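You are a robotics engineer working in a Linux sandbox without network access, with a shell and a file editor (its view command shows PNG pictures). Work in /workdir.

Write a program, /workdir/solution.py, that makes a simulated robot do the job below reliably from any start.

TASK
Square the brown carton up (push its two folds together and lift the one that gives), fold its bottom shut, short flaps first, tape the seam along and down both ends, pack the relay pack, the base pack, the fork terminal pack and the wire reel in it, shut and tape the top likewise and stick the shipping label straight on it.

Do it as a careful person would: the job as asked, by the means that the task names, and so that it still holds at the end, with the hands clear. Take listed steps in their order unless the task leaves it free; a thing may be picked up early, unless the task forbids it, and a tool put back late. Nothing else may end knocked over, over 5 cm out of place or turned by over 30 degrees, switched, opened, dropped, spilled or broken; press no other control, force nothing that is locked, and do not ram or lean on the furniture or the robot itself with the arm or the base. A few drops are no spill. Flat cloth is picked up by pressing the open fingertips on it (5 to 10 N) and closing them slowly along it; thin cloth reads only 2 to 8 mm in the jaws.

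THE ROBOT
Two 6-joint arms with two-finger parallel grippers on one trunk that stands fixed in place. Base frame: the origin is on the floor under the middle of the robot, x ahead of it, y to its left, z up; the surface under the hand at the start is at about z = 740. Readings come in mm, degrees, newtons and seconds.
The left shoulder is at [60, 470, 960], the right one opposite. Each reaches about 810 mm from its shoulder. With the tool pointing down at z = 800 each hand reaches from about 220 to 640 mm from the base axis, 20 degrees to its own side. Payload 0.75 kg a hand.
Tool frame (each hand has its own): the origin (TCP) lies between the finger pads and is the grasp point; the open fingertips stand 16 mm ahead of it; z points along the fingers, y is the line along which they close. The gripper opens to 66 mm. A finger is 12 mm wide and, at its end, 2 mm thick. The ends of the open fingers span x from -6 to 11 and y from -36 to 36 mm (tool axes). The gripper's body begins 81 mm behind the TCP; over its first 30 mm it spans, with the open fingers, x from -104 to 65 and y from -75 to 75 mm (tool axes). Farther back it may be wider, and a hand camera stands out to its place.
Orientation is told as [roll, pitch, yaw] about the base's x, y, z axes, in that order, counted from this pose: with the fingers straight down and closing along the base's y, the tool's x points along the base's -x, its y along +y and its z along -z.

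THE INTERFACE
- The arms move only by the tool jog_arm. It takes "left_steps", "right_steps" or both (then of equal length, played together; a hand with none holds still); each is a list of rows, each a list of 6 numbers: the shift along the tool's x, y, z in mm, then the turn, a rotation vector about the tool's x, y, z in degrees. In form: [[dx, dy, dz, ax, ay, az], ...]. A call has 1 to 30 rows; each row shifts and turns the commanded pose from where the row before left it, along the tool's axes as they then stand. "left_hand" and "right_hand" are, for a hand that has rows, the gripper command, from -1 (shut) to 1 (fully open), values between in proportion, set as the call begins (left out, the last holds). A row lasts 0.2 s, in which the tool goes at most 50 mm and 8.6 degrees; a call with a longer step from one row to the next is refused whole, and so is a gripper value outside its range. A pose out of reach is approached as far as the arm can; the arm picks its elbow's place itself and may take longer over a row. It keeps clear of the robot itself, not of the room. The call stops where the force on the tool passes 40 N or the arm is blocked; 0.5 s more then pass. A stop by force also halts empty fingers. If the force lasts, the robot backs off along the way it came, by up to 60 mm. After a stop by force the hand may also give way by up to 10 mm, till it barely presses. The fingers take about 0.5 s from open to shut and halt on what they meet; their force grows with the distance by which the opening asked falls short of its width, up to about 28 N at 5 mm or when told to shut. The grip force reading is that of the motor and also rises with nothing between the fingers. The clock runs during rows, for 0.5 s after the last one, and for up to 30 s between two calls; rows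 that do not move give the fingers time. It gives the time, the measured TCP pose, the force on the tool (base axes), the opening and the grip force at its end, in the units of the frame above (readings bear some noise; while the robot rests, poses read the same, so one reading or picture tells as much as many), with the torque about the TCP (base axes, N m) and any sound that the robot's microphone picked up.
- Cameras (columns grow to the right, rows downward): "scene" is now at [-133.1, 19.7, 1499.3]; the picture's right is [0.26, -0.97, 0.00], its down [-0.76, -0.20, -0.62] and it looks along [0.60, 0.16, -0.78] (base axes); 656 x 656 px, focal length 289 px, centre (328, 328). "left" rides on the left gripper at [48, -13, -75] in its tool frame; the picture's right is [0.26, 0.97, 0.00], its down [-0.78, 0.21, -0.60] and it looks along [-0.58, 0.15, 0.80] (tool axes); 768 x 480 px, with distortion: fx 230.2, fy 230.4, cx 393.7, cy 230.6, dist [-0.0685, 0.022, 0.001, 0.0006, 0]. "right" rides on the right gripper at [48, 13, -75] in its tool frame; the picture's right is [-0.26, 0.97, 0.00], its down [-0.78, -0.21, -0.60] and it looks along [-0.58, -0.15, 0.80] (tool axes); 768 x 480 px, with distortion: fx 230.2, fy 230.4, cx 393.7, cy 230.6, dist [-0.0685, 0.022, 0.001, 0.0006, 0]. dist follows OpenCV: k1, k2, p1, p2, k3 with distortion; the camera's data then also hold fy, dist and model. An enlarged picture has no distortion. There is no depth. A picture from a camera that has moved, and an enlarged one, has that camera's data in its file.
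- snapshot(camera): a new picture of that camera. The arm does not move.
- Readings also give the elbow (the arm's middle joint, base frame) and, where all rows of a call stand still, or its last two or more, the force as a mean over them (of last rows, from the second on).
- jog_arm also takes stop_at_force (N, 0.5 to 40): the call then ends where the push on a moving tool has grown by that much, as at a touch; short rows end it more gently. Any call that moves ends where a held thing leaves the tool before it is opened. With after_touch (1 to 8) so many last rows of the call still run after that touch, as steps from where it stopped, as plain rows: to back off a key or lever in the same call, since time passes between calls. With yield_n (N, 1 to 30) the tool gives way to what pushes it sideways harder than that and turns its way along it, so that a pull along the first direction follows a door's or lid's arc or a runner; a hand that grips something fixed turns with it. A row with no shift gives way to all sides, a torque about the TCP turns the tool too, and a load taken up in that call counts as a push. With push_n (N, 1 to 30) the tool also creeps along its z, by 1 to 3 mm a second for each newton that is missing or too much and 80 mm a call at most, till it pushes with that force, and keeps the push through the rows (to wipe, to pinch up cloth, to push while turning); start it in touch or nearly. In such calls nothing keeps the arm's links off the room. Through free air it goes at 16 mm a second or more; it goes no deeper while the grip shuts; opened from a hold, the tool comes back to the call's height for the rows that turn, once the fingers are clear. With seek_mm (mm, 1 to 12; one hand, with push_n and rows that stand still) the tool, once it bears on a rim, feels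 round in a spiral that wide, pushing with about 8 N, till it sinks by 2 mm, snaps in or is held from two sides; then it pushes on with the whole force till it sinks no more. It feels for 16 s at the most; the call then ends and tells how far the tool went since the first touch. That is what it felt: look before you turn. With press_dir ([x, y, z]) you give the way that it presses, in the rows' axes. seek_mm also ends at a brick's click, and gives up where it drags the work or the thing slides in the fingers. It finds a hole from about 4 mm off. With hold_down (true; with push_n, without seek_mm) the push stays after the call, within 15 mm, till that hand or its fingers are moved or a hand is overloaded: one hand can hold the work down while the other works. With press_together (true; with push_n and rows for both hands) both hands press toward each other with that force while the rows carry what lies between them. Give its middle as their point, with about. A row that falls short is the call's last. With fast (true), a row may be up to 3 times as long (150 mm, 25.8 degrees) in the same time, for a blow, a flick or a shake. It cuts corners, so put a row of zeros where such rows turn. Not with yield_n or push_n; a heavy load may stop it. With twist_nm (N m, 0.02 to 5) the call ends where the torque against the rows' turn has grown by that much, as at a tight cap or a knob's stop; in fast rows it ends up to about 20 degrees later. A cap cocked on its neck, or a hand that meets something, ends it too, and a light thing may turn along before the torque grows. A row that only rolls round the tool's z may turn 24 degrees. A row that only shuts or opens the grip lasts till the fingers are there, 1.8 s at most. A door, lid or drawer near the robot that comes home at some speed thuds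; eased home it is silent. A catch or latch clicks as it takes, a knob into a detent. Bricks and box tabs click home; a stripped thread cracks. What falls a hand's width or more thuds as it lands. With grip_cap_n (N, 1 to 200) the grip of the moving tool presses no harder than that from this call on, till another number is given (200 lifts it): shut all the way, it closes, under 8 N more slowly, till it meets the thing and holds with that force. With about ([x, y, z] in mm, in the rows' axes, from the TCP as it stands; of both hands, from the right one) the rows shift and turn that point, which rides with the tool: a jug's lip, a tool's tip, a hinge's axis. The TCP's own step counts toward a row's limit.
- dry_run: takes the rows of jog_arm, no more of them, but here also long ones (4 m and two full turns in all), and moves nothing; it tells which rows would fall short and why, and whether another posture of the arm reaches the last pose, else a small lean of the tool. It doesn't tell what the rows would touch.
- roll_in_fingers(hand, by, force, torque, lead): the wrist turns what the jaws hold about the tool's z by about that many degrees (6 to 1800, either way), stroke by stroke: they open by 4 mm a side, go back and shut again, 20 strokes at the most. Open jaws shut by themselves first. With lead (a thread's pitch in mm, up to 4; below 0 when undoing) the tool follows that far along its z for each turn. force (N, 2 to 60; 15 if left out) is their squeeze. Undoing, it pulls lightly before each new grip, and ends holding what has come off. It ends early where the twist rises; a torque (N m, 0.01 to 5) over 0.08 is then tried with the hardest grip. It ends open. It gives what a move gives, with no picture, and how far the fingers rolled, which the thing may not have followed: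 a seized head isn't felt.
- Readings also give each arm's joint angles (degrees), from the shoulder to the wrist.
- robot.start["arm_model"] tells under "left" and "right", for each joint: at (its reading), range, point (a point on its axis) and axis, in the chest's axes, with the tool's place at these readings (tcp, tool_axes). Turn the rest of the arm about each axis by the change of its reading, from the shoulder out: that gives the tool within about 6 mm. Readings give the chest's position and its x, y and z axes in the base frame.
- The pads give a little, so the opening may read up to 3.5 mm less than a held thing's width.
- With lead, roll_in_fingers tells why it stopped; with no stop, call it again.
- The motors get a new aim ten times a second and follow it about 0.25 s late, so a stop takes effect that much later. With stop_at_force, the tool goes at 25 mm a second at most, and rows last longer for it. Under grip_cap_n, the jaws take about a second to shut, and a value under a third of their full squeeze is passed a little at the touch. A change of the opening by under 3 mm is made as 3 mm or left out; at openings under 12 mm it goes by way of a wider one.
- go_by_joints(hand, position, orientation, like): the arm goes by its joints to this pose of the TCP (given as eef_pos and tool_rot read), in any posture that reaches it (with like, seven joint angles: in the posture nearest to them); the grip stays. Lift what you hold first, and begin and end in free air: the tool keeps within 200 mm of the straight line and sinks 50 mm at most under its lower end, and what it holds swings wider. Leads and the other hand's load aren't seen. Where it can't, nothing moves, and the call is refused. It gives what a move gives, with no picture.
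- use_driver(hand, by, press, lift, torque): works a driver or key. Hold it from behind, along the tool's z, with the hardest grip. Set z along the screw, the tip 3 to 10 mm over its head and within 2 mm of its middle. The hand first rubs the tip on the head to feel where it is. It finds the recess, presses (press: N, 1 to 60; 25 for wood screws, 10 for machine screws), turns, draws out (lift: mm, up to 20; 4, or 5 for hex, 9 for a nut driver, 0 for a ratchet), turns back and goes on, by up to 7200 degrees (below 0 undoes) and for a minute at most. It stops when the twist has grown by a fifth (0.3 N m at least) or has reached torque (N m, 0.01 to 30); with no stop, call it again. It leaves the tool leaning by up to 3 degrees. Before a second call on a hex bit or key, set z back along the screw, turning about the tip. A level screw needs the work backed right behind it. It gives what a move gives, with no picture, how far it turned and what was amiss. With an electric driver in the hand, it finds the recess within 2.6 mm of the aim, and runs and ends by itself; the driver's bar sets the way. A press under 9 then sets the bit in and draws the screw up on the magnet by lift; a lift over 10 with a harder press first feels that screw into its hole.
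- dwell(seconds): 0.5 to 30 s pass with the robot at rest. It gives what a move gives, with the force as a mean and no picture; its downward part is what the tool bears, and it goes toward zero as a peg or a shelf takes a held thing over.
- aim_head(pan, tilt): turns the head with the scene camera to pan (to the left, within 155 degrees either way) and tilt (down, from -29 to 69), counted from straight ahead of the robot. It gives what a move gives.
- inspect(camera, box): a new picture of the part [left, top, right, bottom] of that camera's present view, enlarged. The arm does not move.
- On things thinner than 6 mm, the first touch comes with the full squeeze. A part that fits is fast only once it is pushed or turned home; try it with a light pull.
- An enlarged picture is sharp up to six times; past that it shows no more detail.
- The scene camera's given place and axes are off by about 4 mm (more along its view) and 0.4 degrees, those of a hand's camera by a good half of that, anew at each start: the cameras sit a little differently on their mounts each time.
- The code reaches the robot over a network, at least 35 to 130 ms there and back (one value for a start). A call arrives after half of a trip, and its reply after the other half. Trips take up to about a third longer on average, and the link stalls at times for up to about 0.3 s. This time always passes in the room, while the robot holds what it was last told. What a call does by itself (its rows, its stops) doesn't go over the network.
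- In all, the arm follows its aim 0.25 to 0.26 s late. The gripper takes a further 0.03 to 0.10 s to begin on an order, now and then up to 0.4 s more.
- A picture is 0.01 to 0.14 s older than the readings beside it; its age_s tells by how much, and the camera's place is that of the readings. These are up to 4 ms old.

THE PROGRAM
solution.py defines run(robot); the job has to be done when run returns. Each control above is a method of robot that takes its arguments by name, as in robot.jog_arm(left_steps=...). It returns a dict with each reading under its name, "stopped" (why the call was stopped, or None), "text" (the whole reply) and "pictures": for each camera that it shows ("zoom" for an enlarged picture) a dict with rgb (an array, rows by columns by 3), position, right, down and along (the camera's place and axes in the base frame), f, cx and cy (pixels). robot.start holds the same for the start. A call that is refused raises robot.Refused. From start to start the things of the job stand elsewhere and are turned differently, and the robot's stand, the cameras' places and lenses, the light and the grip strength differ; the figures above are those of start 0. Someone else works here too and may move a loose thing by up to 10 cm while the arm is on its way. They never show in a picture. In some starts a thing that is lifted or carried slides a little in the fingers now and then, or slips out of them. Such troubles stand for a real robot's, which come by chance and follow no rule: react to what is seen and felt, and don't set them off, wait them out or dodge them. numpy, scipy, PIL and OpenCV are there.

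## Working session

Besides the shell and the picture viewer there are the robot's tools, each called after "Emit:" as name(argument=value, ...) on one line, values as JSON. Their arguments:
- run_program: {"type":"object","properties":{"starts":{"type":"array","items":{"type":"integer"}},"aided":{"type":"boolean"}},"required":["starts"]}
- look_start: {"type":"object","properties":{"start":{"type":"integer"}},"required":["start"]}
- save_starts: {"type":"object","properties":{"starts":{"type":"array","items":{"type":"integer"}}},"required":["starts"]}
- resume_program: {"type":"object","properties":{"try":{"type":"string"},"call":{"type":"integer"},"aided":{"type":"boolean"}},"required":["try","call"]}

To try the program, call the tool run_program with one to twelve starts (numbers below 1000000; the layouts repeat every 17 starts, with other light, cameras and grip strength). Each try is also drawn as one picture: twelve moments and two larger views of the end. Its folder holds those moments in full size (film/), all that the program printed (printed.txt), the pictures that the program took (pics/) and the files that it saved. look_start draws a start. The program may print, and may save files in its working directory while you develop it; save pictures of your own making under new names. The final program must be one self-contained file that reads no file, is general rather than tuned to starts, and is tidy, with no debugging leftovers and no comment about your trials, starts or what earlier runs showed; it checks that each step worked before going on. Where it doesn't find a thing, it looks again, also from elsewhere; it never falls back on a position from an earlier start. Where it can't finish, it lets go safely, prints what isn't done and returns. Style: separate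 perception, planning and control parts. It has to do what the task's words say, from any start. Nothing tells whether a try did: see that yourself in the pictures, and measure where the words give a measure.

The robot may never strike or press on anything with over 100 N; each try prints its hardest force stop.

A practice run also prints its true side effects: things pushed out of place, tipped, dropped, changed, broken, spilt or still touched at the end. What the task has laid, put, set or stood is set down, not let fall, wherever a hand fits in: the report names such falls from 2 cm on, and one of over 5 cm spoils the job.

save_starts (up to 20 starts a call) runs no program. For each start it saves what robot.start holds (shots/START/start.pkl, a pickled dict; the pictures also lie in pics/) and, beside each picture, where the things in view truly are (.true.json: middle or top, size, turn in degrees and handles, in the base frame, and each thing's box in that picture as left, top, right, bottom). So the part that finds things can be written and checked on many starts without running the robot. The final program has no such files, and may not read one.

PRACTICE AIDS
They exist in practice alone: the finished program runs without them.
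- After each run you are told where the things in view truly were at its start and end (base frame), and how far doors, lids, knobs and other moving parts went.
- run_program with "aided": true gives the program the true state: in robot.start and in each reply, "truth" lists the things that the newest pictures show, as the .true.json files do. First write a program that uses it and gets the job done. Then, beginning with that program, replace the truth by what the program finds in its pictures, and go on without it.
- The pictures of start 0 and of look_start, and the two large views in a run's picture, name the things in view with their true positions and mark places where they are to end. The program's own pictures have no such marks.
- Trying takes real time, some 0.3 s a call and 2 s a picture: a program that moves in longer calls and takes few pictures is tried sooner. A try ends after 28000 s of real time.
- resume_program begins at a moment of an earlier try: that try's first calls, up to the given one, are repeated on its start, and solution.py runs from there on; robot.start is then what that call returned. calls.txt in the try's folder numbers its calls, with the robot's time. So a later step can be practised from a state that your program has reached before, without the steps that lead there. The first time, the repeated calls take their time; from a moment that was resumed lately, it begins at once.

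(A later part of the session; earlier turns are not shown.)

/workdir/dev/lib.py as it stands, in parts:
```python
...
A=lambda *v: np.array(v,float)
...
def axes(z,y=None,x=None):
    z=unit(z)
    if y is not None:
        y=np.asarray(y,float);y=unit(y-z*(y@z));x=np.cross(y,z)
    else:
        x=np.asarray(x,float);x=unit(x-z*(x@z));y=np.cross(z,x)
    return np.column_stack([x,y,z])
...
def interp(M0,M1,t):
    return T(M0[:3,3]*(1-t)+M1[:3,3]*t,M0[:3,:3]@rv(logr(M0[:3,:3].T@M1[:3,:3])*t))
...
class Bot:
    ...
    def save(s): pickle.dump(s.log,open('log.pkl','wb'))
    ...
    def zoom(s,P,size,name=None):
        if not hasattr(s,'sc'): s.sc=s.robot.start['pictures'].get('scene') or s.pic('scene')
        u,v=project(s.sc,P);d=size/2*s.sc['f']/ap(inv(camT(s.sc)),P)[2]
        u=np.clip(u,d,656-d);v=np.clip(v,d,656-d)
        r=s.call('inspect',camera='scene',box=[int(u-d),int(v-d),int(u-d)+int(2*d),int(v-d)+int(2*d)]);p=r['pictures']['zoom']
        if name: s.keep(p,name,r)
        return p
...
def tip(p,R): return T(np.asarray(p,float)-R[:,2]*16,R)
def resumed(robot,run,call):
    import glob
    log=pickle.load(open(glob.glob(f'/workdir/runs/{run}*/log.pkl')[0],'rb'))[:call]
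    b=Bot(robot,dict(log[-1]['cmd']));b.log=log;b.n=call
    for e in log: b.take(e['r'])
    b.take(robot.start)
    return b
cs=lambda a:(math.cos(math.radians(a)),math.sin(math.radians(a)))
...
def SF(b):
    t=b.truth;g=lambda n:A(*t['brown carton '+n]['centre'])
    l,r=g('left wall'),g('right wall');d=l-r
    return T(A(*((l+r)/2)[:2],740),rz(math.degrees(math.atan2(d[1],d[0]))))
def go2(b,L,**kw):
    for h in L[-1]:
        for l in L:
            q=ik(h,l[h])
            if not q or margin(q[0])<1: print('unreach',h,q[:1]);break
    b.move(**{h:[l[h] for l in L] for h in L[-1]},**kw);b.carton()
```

View /workdir/v/a.png

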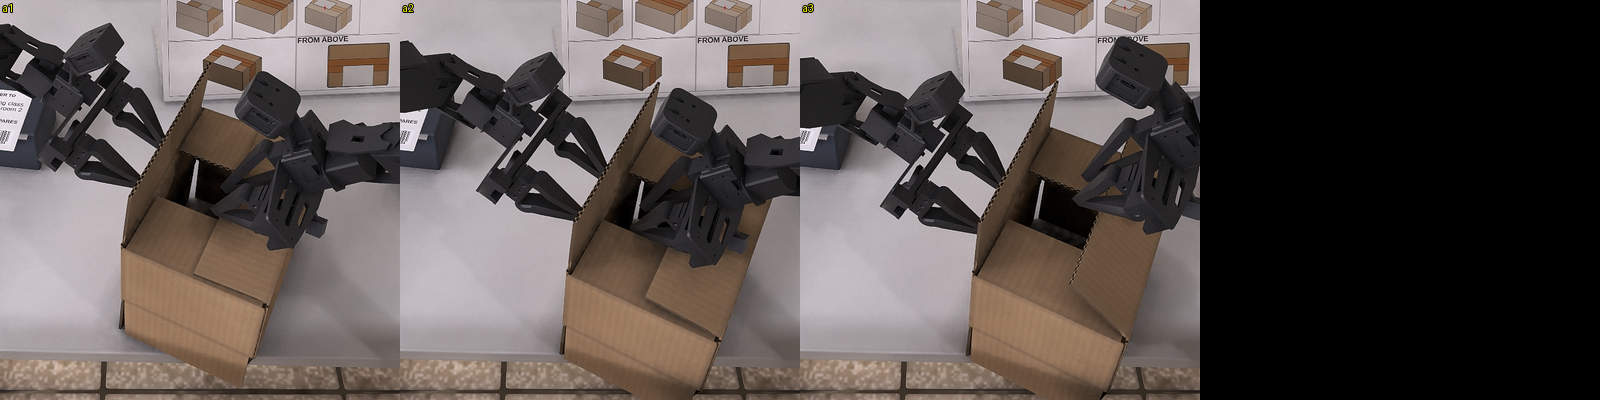

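```bash
cd /workdir; cat dev/lib.py; echo ------; cat solution.py; echo -----; cat dev/m.py
```

```text
import numpy as np, pickle, time, math, cv2
from scipy.spatial.transform import Rotation as Ro
from PIL import Image
np.set_printoptions(precision=1,suppress=True,linewidth=180)
A=lambda *v: np.array(v,float)
HANDS=('left','right')
SH={'left':A(60,470,960),'right':A(60,-470,960)}
SG={'left':A(-1,1,1,-1,1,-1),'right':A(1,1,1,1,1,1)}
LO=A(-175,-104,2,-175,-105,-175);HI=A(175,70,178,175,126,175)
DOWN=np.diag([-1.,1,-1])
X,Y,Z=np.eye(3)
def unit(v): v=np.asarray(v,float); return v/np.linalg.norm(v)
def rv(v): return cv2.Rodrigues(np.radians(np.asarray(v,float)))[0]
def logr(R): return np.degrees(Ro.from_matrix(R).as_rotvec())
def rx(a): c,s=math.cos(math.radians(a)),math.sin(math.radians(a)); return np.array([[1,0,0],[0,c,-s],[0,s,c]])
def ry(a): c,s=math.cos(math.radians(a)),math.sin(math.radians(a)); return np.array([[c,0,s],[0,1,0],[-s,0,c]])
def rz(a): c,s=math.cos(math.radians(a)),math.sin(math.radians(a)); return np.array([[c,-s,0],[s,c,0],[0,0,1]])
def T(p=(0,0,0),R=np.eye(3)):
    M=np.eye(4);M[:3,:3]=R;M[:3,3]=p;return M
def inv(M): return T(-M[:3,:3].T@M[:3,3],M[:3,:3].T)
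def ap(M,P): return np.asarray(P,float)@M[:3,:3].T+M[:3,3]
def axes(z,y=None,x=None):
    z=unit(z)
    if y is not None:
        y=np.asarray(y,float);y=unit(y-z*(y@z));x=np.cross(y,z)
    else:
        x=np.asarray(x,float);x=unit(x-z*(x@z));y=np.cross(z,x)
    return np.column_stack([x,y,z])
def fk(h,q,all=False):
    q=np.asarray(q)*SG[h]
    R1=rz(q[0])@ry(q[1]);e=SH[h]+R1@A(59.55,0,300)
    R2=R1@ry(q[2]);w=e+R2@A(0,0,300)
    R=R2@rz(q[3])@ry(q[4])@rz(q[5])
    M=T(w+R@A(0,0,199.8),R)
    return (M,e,w) if all else M
def wrap(a): return (a+180)%360-180
def ik(h,M):
    w=M[:3,3]-M[:3,2]*199.8-SH[h]
    q0=math.degrees(math.atan2(w[1],w[0]));r=math.hypot(w[0],w[1]);d=math.hypot(r,w[2])
    L1=math.hypot(59.55,300);off=math.degrees(math.atan2(59.55,300))
    c=(d*d-L1*L1-300*300)/(2*L1*300)
    if abs(c)>1: return []
    b=math.acos(c)
    q1=math.degrees(math.atan2(r,w[2])-math.atan2(300*math.sin(b),L1+300*c))-off
    q2=math.degrees(b)+off
    W=(rz(q0)@ry(q1+q2)).T@M[:3,:3]
    out=[]
    for s in (1,-1):
        q4=s*math.degrees(math.acos(np.clip(W[2,2],-1,1)))
        q3=math.degrees(math.atan2(s*W[1,2],s*W[0,2]));q5=math.degrees(math.atan2(s*W[2,1],-s*W[2,0]))
        out.append(A(q0,q1,q2,q3,q4,q5)*SG[h])
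    return out
def margin(q): return min((q-LO).min(),(HI-q).min())
def interp(M0,M1,t):
    return T(M0[:3,3]*(1-t)+M1[:3,3]*t,M0[:3,:3]@rv(logr(M0[:3,:3].T@M1[:3,:3])*t))
def rpy(M): return Ro.from_matrix(M[:3,:3]@DOWN).as_euler('xyz',degrees=True)
def pose_of(r,h): return T(r[h+'_eef_pos'],Ro.from_euler('xyz',r[h+'_tool_rot'],degrees=True).as_matrix()@DOWN)
def q_of(r,h): return np.delete(np.array(r[h+'_joint angles'],float),2)
def camT(p): 
    R=np.column_stack([p['right'],p['down'],p['along']]);u,_,v=np.linalg.svd(R);return T(p['position'],u@v)
def project(p,P,C=None):
    Q=ap(inv(camT(p) if C is None else C),P);x=Q[...,0]/Q[...,2];y=Q[...,1]/Q[...,2]
    if 'dist' in p:
        k1,k2,p1,p2,k3=p['dist'];r2=x*x+y*y;g=1+k1*r2+k2*r2*r2+k3*r2**3
        x,y=x*g+2*p1*x*y+p2*(r2+2*x*x),y*g+p1*(r2+2*y*y)+2*p2*x*y
    return np.stack([x*p['f']+p['cx'],y*p.get('fy',p['f'])+p['cy']],-1)
def rays(p,uv,C=None):
    uv=np.asarray(uv,float).reshape(-1,1,2)
    K=np.array([[p['f'],0,p['cx']],[0,p.get('fy',p['f']),p['cy']],[0,0,1]])
    n=cv2.undistortPointsIter(uv,K,np.array(p.get('dist',np.zeros(5)),float),None,None,(3,30,1e-6)).reshape(-1,2)
    C=camT(p) if C is None else C
    d=np.c_[n,np.ones(len(n))]@C[:3,:3].T
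    return C[:3,3],d/np.linalg.norm(d,axis=1,keepdims=True)
def onplane(p,uv,z,C=None):
    o,d=rays(p,uv,C);return o+d*((z-o[2])/d[:,2])[:,None]

class Bot:
    def __init__(s,robot,cmd=None):
        s.robot=robot;s.r=robot.start;s.log=[];s.truth={};s.n=0;s.t0=time.time()
        s.cmd=cmd or {h:pose_of(s.r,h) for h in HANDS}
        s.take(s.r)
    def take(s,r):
        if 'left_eef_pos' in r: s.r=r
        for t in r.get('truth',[]) or []: s.truth[t['name']]=dict(t,n=s.n)
    def call(s,name,**kw):
        r=getattr(s.robot,name)(**kw);s.n+=1;s.take(r)
        s.log.append(dict(name=name,kw=kw,r={k:v for k,v in r.items() if k!='pictures'},cmd={h:m.copy() for h,m in s.cmd.items()}))
        return r
    def save(s): pickle.dump(s.log,open('log.pkl','wb'))
    def at(s,h): return pose_of(s.r,h)
    def q(s,h): return q_of(s.r,h)
    def f(s,h): return np.array(s.r[h+'_wrist_force'])
    def show(s,tag='',hands=HANDS):
        for h in hands:
            M=s.at(h);C=s.cmd[h]
            print(f"#{s.n} {tag} t{s.r['clock']:.0f} {h[0]} p{M[:3,3]} e{M[:3,3]-C[:3,3]} re{logr(M[:3,:3]@C[:3,:3].T)} F{s.f(h)} o{s.r[h+'_opening']}")
    def play(s,paths,grip={},**kw):
        import re
        n=max(len(p) for p in paths.values());i=0;bad=0
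        while i<n:
            a=dict(kw)
            for h,p in paths.items():
                rows=[]
                for j in range(i,min(n,i+30)):
                    M=p[min(j,len(p)-1)];D=inv(s.cmd[h])@M;s.cmd[h]=M
                    rows.append([float(v) for v in np.r_[D[:3,3],logr(D[:3,:3])]])
                a[h+'_steps']=rows
                if h in grip: a[h+'_hand']=float(np.clip(grip[h]/33-1,-1,1))
            r=s.call('jog_arm',**a)
            extra=[l for l in r['text'].split('\n') if not l.startswith(('left_','right_','chest','head','clock','stops so far','left joints','right joints'))]
            if extra: print('  !',s.n,extra)
            m=re.search(r'(left|right) hand out of reach.*?row (\d+)',r['text'])
            if r['stopped']:
                for h in HANDS: s.cmd[h]=s.at(h)
                s.log[-1]['cmd']={h:m.copy() for h,m in s.cmd.items()}
                break
            if m:
                i+=int(m[2]);bad+=1
                for h,p in paths.items(): s.cmd[h]=p[min(i-1,len(p)-1)]
                h=m[1]
                try: goj(s,h,s.cmd[h])
                except Exception as e: print('goj',e);goj(s,h,s.at(h));break
                if bad>2: break
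            else: i+=30
        return r
    def move(s,left=None,right=None,v=25,w=7,grip={},tag=None,wait=0,**kw):
        g={h:(m if isinstance(m,list) else [m]) for h,m in (('left',left),('right',right)) if m is not None}
        for h in grip: g.setdefault(h,[s.cmd[h]])
        paths={h:[] for h in g};cur={h:s.cmd[h] for h in g}
        for k in range(max(map(len,g.values()))):
            nx={h:g[h][min(k,len(g[h])-1)] for h in g}
            n=max(1,*[math.ceil(max(np.linalg.norm(nx[h][:3,3]-cur[h][:3,3])/v,np.linalg.norm(logr(cur[h][:3,:3].T@nx[h][:3,:3]))/w)-1e-6) for h in g])
            for h in g: paths[h]+=[interp(cur[h],nx[h],(j+1)/n) for j in range(n)]
            cur=nx
        for h in g: paths[h]+=[cur[h]]*wait
        r=s.play(paths,grip,**kw)
        if tag is not None: s.show(tag,list(g))
        return r
    def pic(s,cam,name=None):
        r=s.call('snapshot',camera=cam);p=r['pictures'][cam]
        if name: s.keep(p,name,r)
        return p
    def keep(s,p,name,r):
        Image.fromarray(p['rgb']).save(name+'.png');pickle.dump(dict({k:v for k,v in p.items() if k!='rgb'},truth=r.get('truth'),r={k:v for k,v in s.r.items() if k!='pictures'}),open(name+'.pkl','wb'))
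    def zoom(s,P,size,name=None):
        if not hasattr(s,'sc'): s.sc=s.robot.start['pictures'].get('scene') or s.pic('scene')
        u,v=project(s.sc,P);d=size/2*s.sc['f']/ap(inv(camT(s.sc)),P)[2]
        u=np.clip(u,d,656-d);v=np.clip(v,d,656-d)
        r=s.call('inspect',camera='scene',box=[int(u-d),int(v-d),int(u-d)+int(2*d),int(v-d)+int(2*d)]);p=r['pictures']['zoom']
        if name: s.keep(p,name,r)
        return p
    def carton(s):
        o=[]
        for k,t in s.truth.items():
            if k.startswith('brown carton') and t['n']==s.n:
                if 'now' in t: o.append(''.join(w[0] if w!='back' else 'k' for w in k.split()[2:])+f"={t['now']:.0f}")
                elif 'centre' in t: o.append(f"C{t['centre']} y{t['yaw']} t{t['tilt']}")
        print('   carton',' '.join(sorted(o)))
def load(path):
    p=pickle.load(open(path+'.pkl','rb'));p['rgb']=np.array(Image.open(path+'.png').convert('RGB'));return p
def tip(p,R): return T(np.asarray(p,float)-R[:,2]*16,R)
def resumed(robot,run,call):
    import glob
    log=pickle.load(open(glob.glob(f'/workdir/runs/{run}*/log.pkl')[0],'rb'))[:call]
    b=Bot(robot,dict(log[-1]['cmd']));b.log=log;b.n=call
    for e in log: b.take(e['r'])
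    b.take(robot.start)
    return b
cs=lambda a:(math.cos(math.radians(a)),math.sin(math.radians(a)))
def _cam(s):
    R=np.column_stack([(.26*s,.97,0),(-.78,.21*s,-.6),(-.58,.15*s,.8)]);u,_,v=np.linalg.svd(R);return T((48,-13*s,-75),u@v)
CAM={'left':_cam(1),'right':_cam(-1)}
HANDPTS=np.array([(0,36,16),(0,-36,16),(35,75,-81),(35,-75,-81),(-35,75,-81),(-35,-75,-81),(-104,22,-90),(-104,-22,-90),(-104,22,-135),(-104,-22,-135),(65,0,-81),(0,0,-240)],float)
def best_q(h,M,near):
    qs=[q for q in ik(h,M) if margin(q)>2]
    return min(qs,key=lambda q:np.abs(q-near).max()) if qs else None
def jpath(h,q0,q1,v=35,w=8):
    n=1
    while True:
        P=[fk(h,q0+(q1-q0)*i/n) for i in range(n+1)]
        D=[inv(a)@b for a,b in zip(P,P[1:])]
        k=max(max(np.linalg.norm(d[:3,3])/v,np.linalg.norm(logr(d[:3,:3]))/w) for d in D)
        k=max(k,np.abs(q1-q0).max()/n/12)
        if k<=1: return P[1:]
        n=max(n+1,int(n*k))
def CF(b):
    t=b.truth['brown carton inside'];R=rz(t['yaw']+90);return T(A(*t['top'][:2],740)+R@A(44.5,0,0),R)
ROLLER=A(141.5,-52,0)
def gunpose(P,d,phi):
    c,s=cs(phi);d=unit(d);u=-Z*c+d*s;v=-Z*s-d*c;R=np.column_stack([u,v,np.cross(u,v)]);return T(P-R@ROLLER,R)
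def hzoom(b,h,P,size,name):
    p=b.pic(h);u,v=project(p,P);d=max(20,size/2*p['f']/ap(inv(camT(p)),P)[2])
    u=np.clip(u,d,768-d);v=np.clip(v,d,480-d)
    r=b.call('inspect',camera=h,box=[int(u-d),int(v-d),int(u-d)+int(2*d),int(v-d)+int(2*d)]);p=r['pictures']['zoom']
    b.keep(p,name,r);return p
def goj(b,h,M,q=None):
    q=best_q(h,M,b.q(h)) if q is None else q
    r=b.call('go_by_joints',hand=h,position=[float(v) for v in M[:3,3]],orientation=[float(v) for v in rpy(M)],like=[float(v) for v in np.insert(q,2,0)]);b.cmd[h]=M
    b.log[-1]['cmd']={h:m.copy() for h,m in b.cmd.items()}
def SF(b):
    t=b.truth;g=lambda n:A(*t['brown carton '+n]['centre'])
    l,r=g('left wall'),g('right wall');d=l-r
    return T(A(*((l+r)/2)[:2],740),rz(math.degrees(math.atan2(d[1],d[0]))))
def go2(b,L,**kw):
    for h in L[-1]:
        for l in L:
            q=ik(h,l[h])
            if not q or margin(q[0])<1: print('unreach',h,q[:1]);break
    b.move(**{h:[l[h] for l in L] for h in L[-1]},**kw);b.carton()
------
import sys; sys.path.insert(0,'/workdir/dev')
from lib import *
def run(robot):
    b=resumed(robot,'029',71)
    try:
        go=lambda L,**kw:go2(b,L,**kw)
        S=SF(b);sg={'left':-1,'right':1}
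        def P(h,y,z,t): s=sg[h];return {h:S@tip((15,s*y,z),axes((0,-s*cs(t)[0],-cs(t)[1]),x=(0,0,-1)))}
        def lg(h,a,r,t): return P(h,79-r*cs(a)[1],186+r*cs(a)[0],t)
        go([lg('left',-25,150,45)|lg('right',-25,150,45),P('left',100,195,25)|lg('right',-25,70,30),P('left',76,195,25)|lg('right',-2,58,30)],grip={'right':30,'left':55})
        for aa in ((0,10,20),(30,45),(60,75,90)): go([lg('right',a,54-a*.08,30+a*.15)|P('left',np.interp(a,(0,20,45,90),(72,52,54,70)),195,25) for a in aa],v=8,tag=f'{aa[-1]}')
        go([P('right',30,165,44)],v=6,tag='press')
        go([P('left',100,190,25),lg('left',-20,70,25)],v=12)
        for aa in ((0,10,20),(30,45),(60,75)): go([lg('left',a,60,25) for a in aa],v=8,tag=f'{aa[-1]}')
        b.zoom(A(385,-50,880),450,'a1')
        go([P('right',48,180,44)|P('left',15,200,25),P('right',48,172,44)|P('left',-14,198,22)],v=6,tag='over');b.zoom(A(385,-50,880),450,'a2')
        go([P('left',-14,168,22)],v=6,tag='press')
        go([P('right',80,260,44)]);b.zoom(A(385,-50,880),450,'a3')
        b.move(right=T((350,-420,1050),DOWN));b.pic('right')
        t=b.truth['red tape gun'];G=T(t['centre'],rz(t['yaw']))
        H0=T((-46,-17,-8),DOWN);H=T((-46,-17,-8),ry(-39)@DOWN)
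        b.move(right=[G@T((0,0,90))@H0,G@H0],grip={'right':55},v=15)
        b.move(grip={'right':0},wait=6,grip_cap_n=14)
        b.move(right=G@T((0,0,220))@H0,v=10)
        b.move(grip={'right':0},wait=3,grip_cap_n=200);print(b.n)
    finally: b.save()
-----
import sys,glob,os
from PIL import Image,ImageDraw
# usage: m.py run cols width pattern...
run=sorted(glob.glob(f'/workdir/runs/{sys.argv[1]}*'))[-1] if sys.argv[1]!='-' else sorted(glob.glob('/workdir/runs/*'))[-1]
cols=int(sys.argv[2]);w=int(sys.argv[3])
fs=[f for p in sys.argv[4:] for f in sorted(glob.glob(f'{run}/{p}.png'))]
ims=[Image.open(f).convert('RGB') for f in fs];ims=[i.resize((w,int(i.height*w/i.width)),Image.LANCZOS) for i in ims]
rows=[ims[i:i+cols] for i in range(0,len(ims),cols)];H=[max(i.height for i in r) for r in rows]
W=Image.new('RGB',(cols*w,sum(H)));d=ImageDraw.Draw(W)
for k,(f,i) in enumerate(zip(fs,ims)):
    xy=((k%cols)*w,sum(H[:k//cols]));W.paste(i,xy);d.text((xy[0]+3,xy[1]+2),os.path.basename(f)[:-4],fill=(255,255,0),stroke_width=1,stroke_fill=(0,0,0))
W.save('/workdir/v/a.png');print(run,W.size)
```

```bash
cd /workdir; ls runs; cat runs/029_start10/solution.py; echo ------; cat runs/023*/solution.py; echo; echo -----; cat runs/027*/solution.py
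```

```text
002_start16
003_start16
004_start15
005_start15
006_start10
007_start10
007_start3
008_start10
009_start10
010_start10
011_start10
012_start3
013_start10
014_start10
015_start10
016_start10
017_start10
018_start15
019_start10
020_start10
021_start10
022_start10
023_start10
024_start10
025_start10
026_start10
027_start10
028_start10
029_start10
030_start10
031_start10
import sys; sys.path.insert(0,'/workdir/dev')
from lib import *
def run(robot):
    b=resumed(robot,'027',60)
    try:
        go=lambda L,**kw:go2(b,L,**kw)
        S=SF(b)
        b.call('dwell',seconds=12);b.carton()
        go([{h:T((0,0,135))@b.cmd[h] for h in HANDS}])
        for i in range(2): b.call('dwell',seconds=15);b.carton()
        def pin(S,up):
            return {'left':S@T((50,-76,236+up),axes((-.5,0,-.86),x=(1,0,0))),'right':S@T((-50,76,236+up),axes((.1,0,-1),x=(-1,0,0)))}
        go([pin(S,60),pin(S,0)],grip={'left':45,'right':45},v=15)
        b.move(grip={'left':0,'right':0},wait=3)
        S1=T((385,-50,740),rz(155))
        go([pin(S,35)]+[pin(interp(S,S1,t),35) for t in np.linspace(0,1,8)[1:]]+[pin(S1,3)],v=10,w=5)
        b.move(grip={'left':40,'right':40},wait=3);go([pin(S1,70)]);b.zoom(A(385,-50,880),450,'a0');S=SF(b);print(b.n)
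        def R(s,t): return axes((0,-s*cs(t)[0],-cs(t)[1]),x=(0,0,-1))
        def lg(a,r,t): return {h:S@tip((15,s*(79-r*cs(a)[1]),184+r*cs(a)[0]),R(s,t)) for h,s in (('left',-1),('right',1))}
        go([lg(-25,150,45),lg(-30,65,30)],grip={'right':30,'left':55})
        go([lg(a,50,30+a*.1) for a in (0,20,40,60)],v=8,tag='60')
        go([lg(a,45,30+a*.1) for a in (75,90)],v=8,tag='90');b.zoom(A(385,-50,880),450,'a1')
        go([{'right':S@tip((15,45,172),R(1,40)),'left':S@tip((15,-25,196),R(-1,30))},{'right':S@tip((15,45,172),R(1,40)),'left':S@tip((15,14,196),R(-1,22))}],v=6,tag='over');b.zoom(A(385,-50,880),450,'a2')
        go([{'left':S@tip((15,14,168),R(-1,22))}],v=6,tag='press')
        go([{'right':S@tip((15,80,260),R(1,40))}]);b.zoom(A(385,-50,880),450,'a3');b.carton()
        b.move(right=T((350,-420,1050),DOWN));b.pic('right')
        t=b.truth['red tape gun'];G=T(t['centre'],rz(t['yaw']))
        H0=T((-46,-17,-8),DOWN);H=T((-46,-17,-8),ry(-39)@DOWN)
        b.move(right=[G@T((0,0,90))@H0,G@H0],grip={'right':55},v=15)
        b.move(grip={'right':0},wait=6,grip_cap_n=14)
        b.move(right=G@T((0,0,220))@H0,v=10)
        b.move(grip={'right':0},wait=3,grip_cap_n=200);print(b.n)
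    finally: b.save()
------
import sys; sys.path.insert(0,'/workdir/dev')
from lib import *
def run(robot):
    b=resumed(robot,'022',43)
    try:
        def two(K,back,tilt,lean=0):
            return {h:K@T((-100,s*111,0),rx(lean)@ry(tilt-90)@DOWN)@T((0,0,-back)) for h,s in (('left',1),('right',-1))}
        go=lambda L,**kw:go2(b,L,**kw)
        b.move(grip={'left':40,'right':40},wait=3,tag='open');go([two(T((350,-30,862),ry(90)),85,5)],tag='up');b.zoom(A(370,-30,880),450,'a0');b.carton()
        S=SF(b);print(S[:3,3],rpy(T(R=S[:3,:3]@DOWN)))
        def sh(a,r,tilt):
            return {h:S@tip((s*(110-r*cs(a)[1]),0,172+r*cs(a)[0]),axes((-s*cs(tilt)[0],0,-cs(tilt)[1]),x=(0,0,-1))) for h,s in (('left',1),('right',-1))}
        go([sh(-20,140,45),sh(-35,55,40)],grip={'left':0,'right':0},tag='pre')
        go([sh(a,45,40+a*.1) for a in range(0,91,15)],v=8,tag='90');b.zoom(A(370,-30,880),450,'a1')
        go([sh(a,45,50) for a in (105,120)],v=6,tag='120')
        go([sh(a,45,55) for a in (135,150)],v=6,tag='150');b.zoom(A(370,-30,880),450,'a2')
        go([sh(a,45,50) for a in (110,60,0)]+[sh(-45,120,45)],v=12);b.zoom(A(370,-30,880),450,'a3');b.carton()
    finally: b.save()

-----
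import sys; sys.path.insert(0,'/workdir/dev')
from lib import *
def run(robot):
    b=resumed(robot,'023',57)
    try:
        def go(L,**kw):
            b.move(**{h:[l[h] for l in L] for h in L[-1]},**kw);print([b.truth[f'brown carton {h} bottom flap']['now'] for h in HANDS],b.truth['brown carton']['centre'])
        S=SF(b)
        def sh(x,z):
            return {h:S@tip((s*(111-x),-18,172+z),axes((-s*.14,-.26,-.96),x=(0,1,0))) for h,s in (('left',1),('right',-1))}
        go([{h:T((0,0,60))@b.cmd[h] for h in HANDS},sh(30,130),sh(30,15)]);
        for x,z in ((28,-10),(26,-25),(18,-28),(10,-28)):
            go([sh(x,z)],v=4,tag=f'{x} {z}')
        b.zoom(A(370,-30,880),450,'a0')
        go([sh(25,-20),sh(30,110)],v=10);b.zoom(A(370,-30,880),450,'a1');b.carton();print(b.n)
    finally: b.save()
```

```bash
cd /workdir; python3 dev/m.py 031 3 520 'a?' ; ls runs/031_start10; tail -30 runs/031_start10/printed.txt; cat start0/pics/000_scene.true.json 2>/dev/null | head -50; ls shots/0 shots/0/pics
```

```text
/workdir/runs/031_start10 (1560, 520)
a1.pkl
a1.png
a2.pkl
a2.png
a3.pkl
a3.png
calls.txt
film
film.png
log.pkl
pics
printed.txt
solution.py
   carton C[342.0, -125.0, 867.0] y-24.0 t90 fbf=1 kbf=0 ktf=0 kw=92 lbf=86 ltf=1 lw=88 rbf=89 rw=88
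#73 20 t213 l p[411.3  35.7 927.8] e[ 19.4  22.5 -14. ] re[2.  0.4 2.4] F[-8.2 13.2  1.5] o55.4
#73 20 t213 r p[ 334.5 -123.2  974.1] e[ 1.1 -8.1 -9.9] re[-0.9  0.7 -0.8] F[ -7.7 -11.9   1.4] o30.4
   carton C[347.0, -126.0, 868.0] y-23.0 t90 fbf=18 ftf=1 kbf=0 ktf=0 kw=92 lbf=86 lw=88 rbf=89 rw=88
#74 45 t214 l p[410.9  35.1 927.4] e[ 18.1  20.  -14.4] re[2.  0.4 2.4] F[-7.4 13.6  1.8] o55.4
#74 45 t214 r p[ 343.8 -105.3  965.4] e[ 2.8 -6.9 -5.8] re[-0.3  0.5 -0.9] F[ -7.8 -11.9   3.1] o30.4
   carton C[348.0, -127.0, 866.0] y-23.0 t90 fbf=46 ftf=1 kbf=0 ktf=1 kw=91 lbf=88 lw=89 rbf=89 rw=89
#75 90 t216 l p[406.   36.1 928.1] e[  6.6   6.5 -13.7] re[1.6 0.7 1. ] F[ 6.8 -2.5 -0.6] o55.4
#75 90 t216 r p[347.3 -87.3 939.6] e[ 1.1 -0.2  2.6] re[ 0.5 -0.  -0.7] F[-2.7 -6.1  7. ] o30.4
   carton C[347.0, -128.0, 866.0] y-23.0 t90 fbf=90 ftf=3 kbf=0 ktf=0 kw=92 lbf=90 lw=88 rbf=90 rw=88
#76 press t218 r p[353.7 -80.1 938.4] e[ 6.6  4.9 22.3] re[ 2.7 -1.4 -1.1] F[-4.6 -7.6 14.5] o30.4
   carton C[347.0, -129.0, 866.0] y-23.0 t90 fbf=90 ftf=3 kbf=0 ktf=0 kw=92 lbf=90 lw=88 rbf=90 rw=88
   carton C[347.0, -129.0, 866.0] y-23.0 t90 fbf=90 ftf=3 kbf=0 kw=92 lbf=90 ltf=1 lw=88 rbf=90 rw=88
#78 20 t222 l p[401.2  29.6 977.3] e[  6.6  10.5 -11.8] re[1.5 0.6 0.9] F[-9.5  9.3  0.2] o55.4
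   carton C[345.0, -133.0, 866.0] y-23.0 t90 fbf=90 ftf=6 kbf=3 kw=92 lbf=90 ltf=1 lw=88 rbf=90 rw=88
#79 45 t224 l p[393.3  10.5 963.5] e[  7.8  11.3 -11.7] re[1.8 0.9 1.1] F[-6.8  9.8  1.4] o55.4
   carton C[338.0, -151.0, 864.0] y-23.0 t89 fbf=90 ftf=15 kbf=4 ktf=-2 kw=92 lbf=91 lw=88 rbf=91 rw=88
#80 75 t225 l p[402.    6.  938.8] e[22.9 20.9 -9.5] re[1.7 0.4 2.8] F[-0.5 10.1  3.5] o55.4
   carton C[337.0, -152.0, 864.0] y-23.0 t89 fbf=90 ftf=16 kbf=5 ktf=-3 kw=92 lbf=91 lw=88 rbf=91 rw=88
#83 over t228 l p[364.7 -40.  931.6] e[  0.    6.5 -12.4] re[1.8 0.8 0. ] F[-9.1 10.   2.3] o55.4
#83 over t228 r p[ 339.  -100.   921.5] e[-0.7  1.4 -1.6] re[-0.1  0.5  0. ] F[1.1 0.2 4.7] o30.4
   carton C[301.0, -202.0, 864.0] y-26.0 t89 fbf=83 ftf=16 kbf=2 ktf=-1 kw=90 lbf=91 lw=90 rbf=89 rw=90
#85 press t229 l p[366.8 -42.3 907.5] e[ 2.1  4.2 -6.5] re[1.1 0.3 0.1] F[ 2.6 -1.8  3.2] o55.4
   carton C[300.0, -204.0, 864.0] y-26.0 t89 fbf=82 ftf=15 kbf=2 ktf=-2 kw=90 lbf=90 lw=90 rbf=89 rw=90
   carton C[301.0, -205.0, 865.0] y-24.0 t90 fbf=53 kbf=1 ktf=-1 kw=92 lbf=89 ltf=1 lw=88 rbf=89 rw=88
93
shots/0:
pics
start.pkl

shots/0/pics:
000_left.json
000_left.png
000_left.true.json
000_right.json
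000_right.png
000_right.true.json
000_scene.json
000_scene.png
000_scene.true.json
```

View /workdir/start0/pics/000_scene.png

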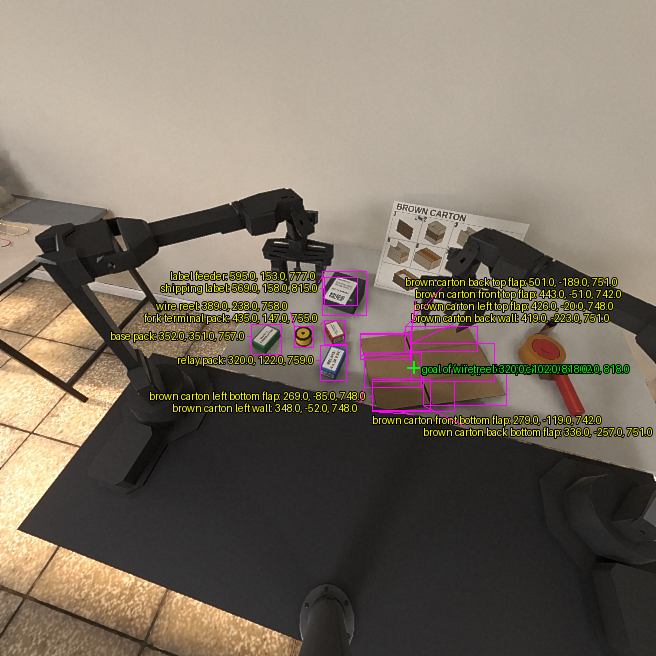

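View /workdir/v/a.png

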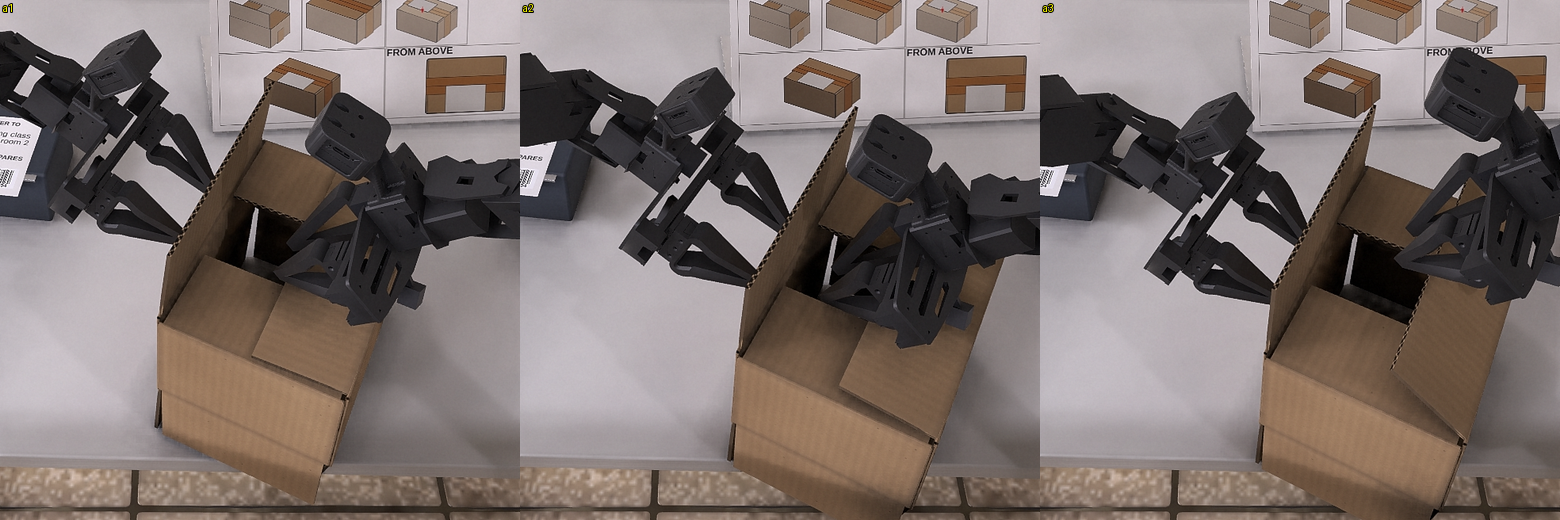

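```bash
cd /workdir; cat > solution.py <<'E'
import sys; sys.path.insert(0,'/workdir/dev')
from lib import *
def run(robot):
    b=resumed(robot,'029',71)
    try:
        go=lambda L,**kw:go2(b,L,**kw)
        S=SF(b);sg={'left':-1,'right':1};print(S[:3,3])
        def P(h,y,z,t): s=sg[h];return {h:S@tip((15,s*y,z),axes((0,-s*cs(t)[0],-cs(t)[1]),x=(0,0,-1)))}
        def lg(h,a,r,t): return P(h,79-r*cs(a)[1],186+r*cs(a)[0],t)
        go([lg('left',-25,150,45)|lg('right',-25,150,45),P('left',100,195,25)|lg('right',-25,70,30),P('left',76,195,25)|lg('right',-2,58,30)],grip={'right':40,'left':55})
        go([lg('right',a,54-a*.08,30+a*.15)|P('left',np.interp(a,(0,20,45,90),(76,60,62,76)),195,25) for a in (0,10,20,30,45,60,75,90)],v=8,tag='r90')
        go([P('right',60,215,35)|P('left',100,200,25),P('right',105,200,25)|lg('left',-20,75,25),P('right',100,160,25)|lg('left',-10,68,25),P('right',78,160,25)|lg('left',-2,64,25)],v=12,tag='swap')
        for aa in ((0,10,20,30),(45,60,75,90)): go([lg('left',a,64-a*.15,25+a*.15)|P('right',np.interp(a,(0,30,50,90),(76,60,62,76)),160,25) for a in aa],v=8,tag=f'{aa[-1]}')
        b.zoom(A(385,-50,880),450,'a1')
        go([P('left',60,250,35)|P('right',110,200,30)]);b.zoom(A(385,-50,880),450,'a2');print(b.n)
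    finally: b.save()
E
```

```text
(no output)
```

Emit:
resume_program(try="029_start10", call=71, aided=true)

```text
start 10: the program ran to its end; ended at 225 s after 9 calls; force stops 0; side effects: none; picture: runs/032_start10/film.png
truly, at the start (base frame, mm): brown carton middle [475.0, -16.0, 742.0], turned -96.0 degrees; relay pack middle [403.0, 147.0, 759.0], turned -83.0 degrees; brown carton inside top [430.0, -11.0, 818.0], turned -96.0 degrees; base pack middle [348.0, 294.0, 757.0], turned -166.0 degrees; fork terminal pack middle [436.0, 254.0, 755.0], turned -13.0 degrees; wire reel middle [490.0, 353.0, 758.0], turned 61.0 degrees; shipping label middle [575.0, 216.0, 815.0], turned -96.0 degrees; brown carton front bottom flap middle [386.0, -6.0, 742.0], turned to 0.0 degrees (shut 90.0, open 0.0); brown carton left bottom flap middle [394.0, 28.0, 748.0], turned to 0.0 degrees (shut 90.0, open 0.0); brown carton back bottom flap middle [371.0, -156.0, 751.0], turned to 0.0 degrees (shut 90.0, open 0.0); brown carton left wall middle [479.0, 19.0, 748.0], turned to 2.0 degrees (shut 90.0, open 0.0); brown carton back wall middle [459.0, -165.0, 751.0], turned to 178.0 degrees (shut 90.0, open 0.0); label feeder middle [601.0, 214.0, 777.0], turned -96.0 degrees; brown carton left top flap middle [563.0, 10.0, 748.0], turned to 0.0 degrees (shut 90.0, open 0.0); brown carton front top flap middle [563.0, -25.0, 742.0], turned to 0.0 degrees (shut 90.0, open 0.0); brown carton back top flap middle [547.0, -174.0, 751.0], turned to 0.0 degrees (shut 90.0, open 0.0)
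truly, at the end (base frame, mm): brown carton middle [357.0, -158.0, 866.0], turned -16.0 degrees; relay pack middle [410.0, 329.0, 759.0], turned -91.0 degrees; brown carton inside top [378.0, -84.0, 911.0], turned -16.0 degrees; base pack middle [322.0, 367.0, 757.0], turned -130.0 degrees; fork terminal pack middle [440.0, 387.0, 755.0], turned -1.0 degrees; wire reel middle [490.0, 353.0, 758.0], turned 61.0 degrees; shipping label middle [576.0, 217.0, 815.0], turned -96.0 degrees; brown carton back bottom flap middle [405.0, -12.0, 955.0], turned to 1.3 degrees (shut 90.0, open 0.0); brown carton front bottom flap middle [364.0, -132.0, 944.0], turned to 44.8 degrees (shut 90.0, open 0.0); brown carton left bottom flap middle [310.0, -66.0, 914.0], turned to 88.6 degrees (shut 90.0, open 0.0); brown carton back wall middle [405.0, -12.0, 866.0], turned to 92.6 degrees (shut 90.0, open 0.0); brown carton left wall middle [274.0, -54.0, 866.0], turned to 87.4 degrees (shut 90.0, open 0.0); brown carton right bottom flap middle [452.0, -103.0, 914.0], turned to 88.7 degrees (shut 90.0, open 0.0); brown carton front top flap middle [357.0, -157.0, 778.0], turned to 0.9 degrees (shut 90.0, open 0.0); brown carton right wall middle [489.0, -115.0, 866.0], turned to 87.4 degrees (shut 90.0, open 0.0); brown carton left top flap middle [274.0, -54.0, 782.0], turned to 0.9 degrees (shut 90.0, open 0.0)
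truly, parts that move: brown carton front bottom flap turns from 90 (shut) to 0 (open) degrees: 0 at the start, 0 to 90.3 on the way, 44.8 at the end; brown carton left bottom flap turns from 90 (shut) to 0 (open) degrees: 0 at the start, 0 to 90 on the way, 88.6 at the end; brown carton back bottom flap turns from 90 (shut) to 0 (open) degrees: 0 at the start, 0 to 2.7 on the way, 1.3 at the end; brown carton left wall turns from 90 (shut) to 0 (open) degrees: 2 at the start, 2 to 88.7 on the way, 87.4 at the end; brown carton back wall turns from 90 (shut) to 0 (open) degrees: 178 at the start, 91.3 to 178 on the way, 92.6 at the end; brown carton left top flap turns from 90 (shut) to 0 (open) degrees: 0 at the start, 0 to 1.3 on the way, 0.9 at the end; brown carton front top flap turns from 90 (shut) to 0 (open) degrees: 0 at the start, 0 to 5.6 on the way, 0.9 at the end; brown carton back top flap turns from 90 (shut) to 0 (open) degrees: 0 at the start, 0 to 1.6 on the way, 1.3 at the end
[378.  -53.5 740. ]
   carton C[342.0, -125.0, 867.0] y-24.0 t90 fbf=2 kbf=0 ktf=0 kw=92 lbf=86 ltf=1 lw=88 rbf=89 rw=88
#73 r90 t215 l p[405.9  39.4 930.5] e[  4.    4.3 -11.3] re[1.2 0.8 0.6] F[ 3.8 -3.1  1.2] o55.4
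#73 r90 t215 r p[348.3 -86.7 939.5] e[2.1 0.4 2.5] re[ 0.6 -0.1 -0.6] F[-2.8 -4.3  7.2] o40.5
   carton C[346.0, -125.0, 866.0] y-24.0 t90 fbf=90 ftf=2 kbf=0 ktf=2 kw=91 lbf=90 lw=89 rbf=90 rw=89
#74 swap t219 l p[403.9  44.7 979. ] e[ -0.2   4.9 -17.7] re[1.5 1.4 0. ] F[-3.8  4.  -2.6] o55.4
#74 swap t219 r p[ 323.6 -135.5  899.2] e[-2.4 -4.1 -7.6] re[-1.1  0.7 -0. ] F[-3.9 -6.8  2.2] o40.5
   carton C[349.0, -122.0, 866.0] y-24.0 t90 fbf=45 ftf=1 kbf=0 kw=93 lbf=89 ltf=1 lw=87 rbf=89 rw=87
#75 30 t221 l p[410.2  29.2 980.3] e[19.6 19.  -5.1] re[0.7 0.6 2.4] F[-7.1 14.5  3.5] o55.4
#75 30 t221 r p[ 331.5 -126.4  890.4] e[ -1.9 -11.3 -16.4] re[-2.4  1.6 -0.8] F[ -7.3 -12.9   0.4] o40.5
   carton C[367.0, -105.0, 858.0] y-24.0 t69 fbf=45 ftf=2 kbf=3 ktf=1 kw=93 lbf=89 lw=87 rbf=89 rw=87
#76 90 t223 l p[428.   27.5 932.9] e[46.6 37.5 -3.1] re[ 0.6 -1.1  5. ] F[ 8.3 11.5  6.7] o55.2
#76 90 t223 r p[ 325.3 -137.8  884.7] e[ -1.5  -8.2 -22.1] re[-3.   2.4 -0.8] F[ 0.5 -4.4 -6.7] o40.5
   carton C[370.0, -134.0, 866.0] y-24.0 t89 fbf=45 ftf=6 kbf=1 ktf=1 kw=93 lbf=89 ltf=1 lw=87 rbf=89
   carton C[357.0, -158.0, 866.0] y-16.0 t90 fbf=45 ftf=1 kbf=1 kw=93 lbf=89 ltf=1 lw=87 rbf=89 rw=87
80
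```

```bash
cd /workdir; python3 dev/m.py - 3 520 'a?'
```

```text
/workdir/runs/032_start10 (1560, 520)
```

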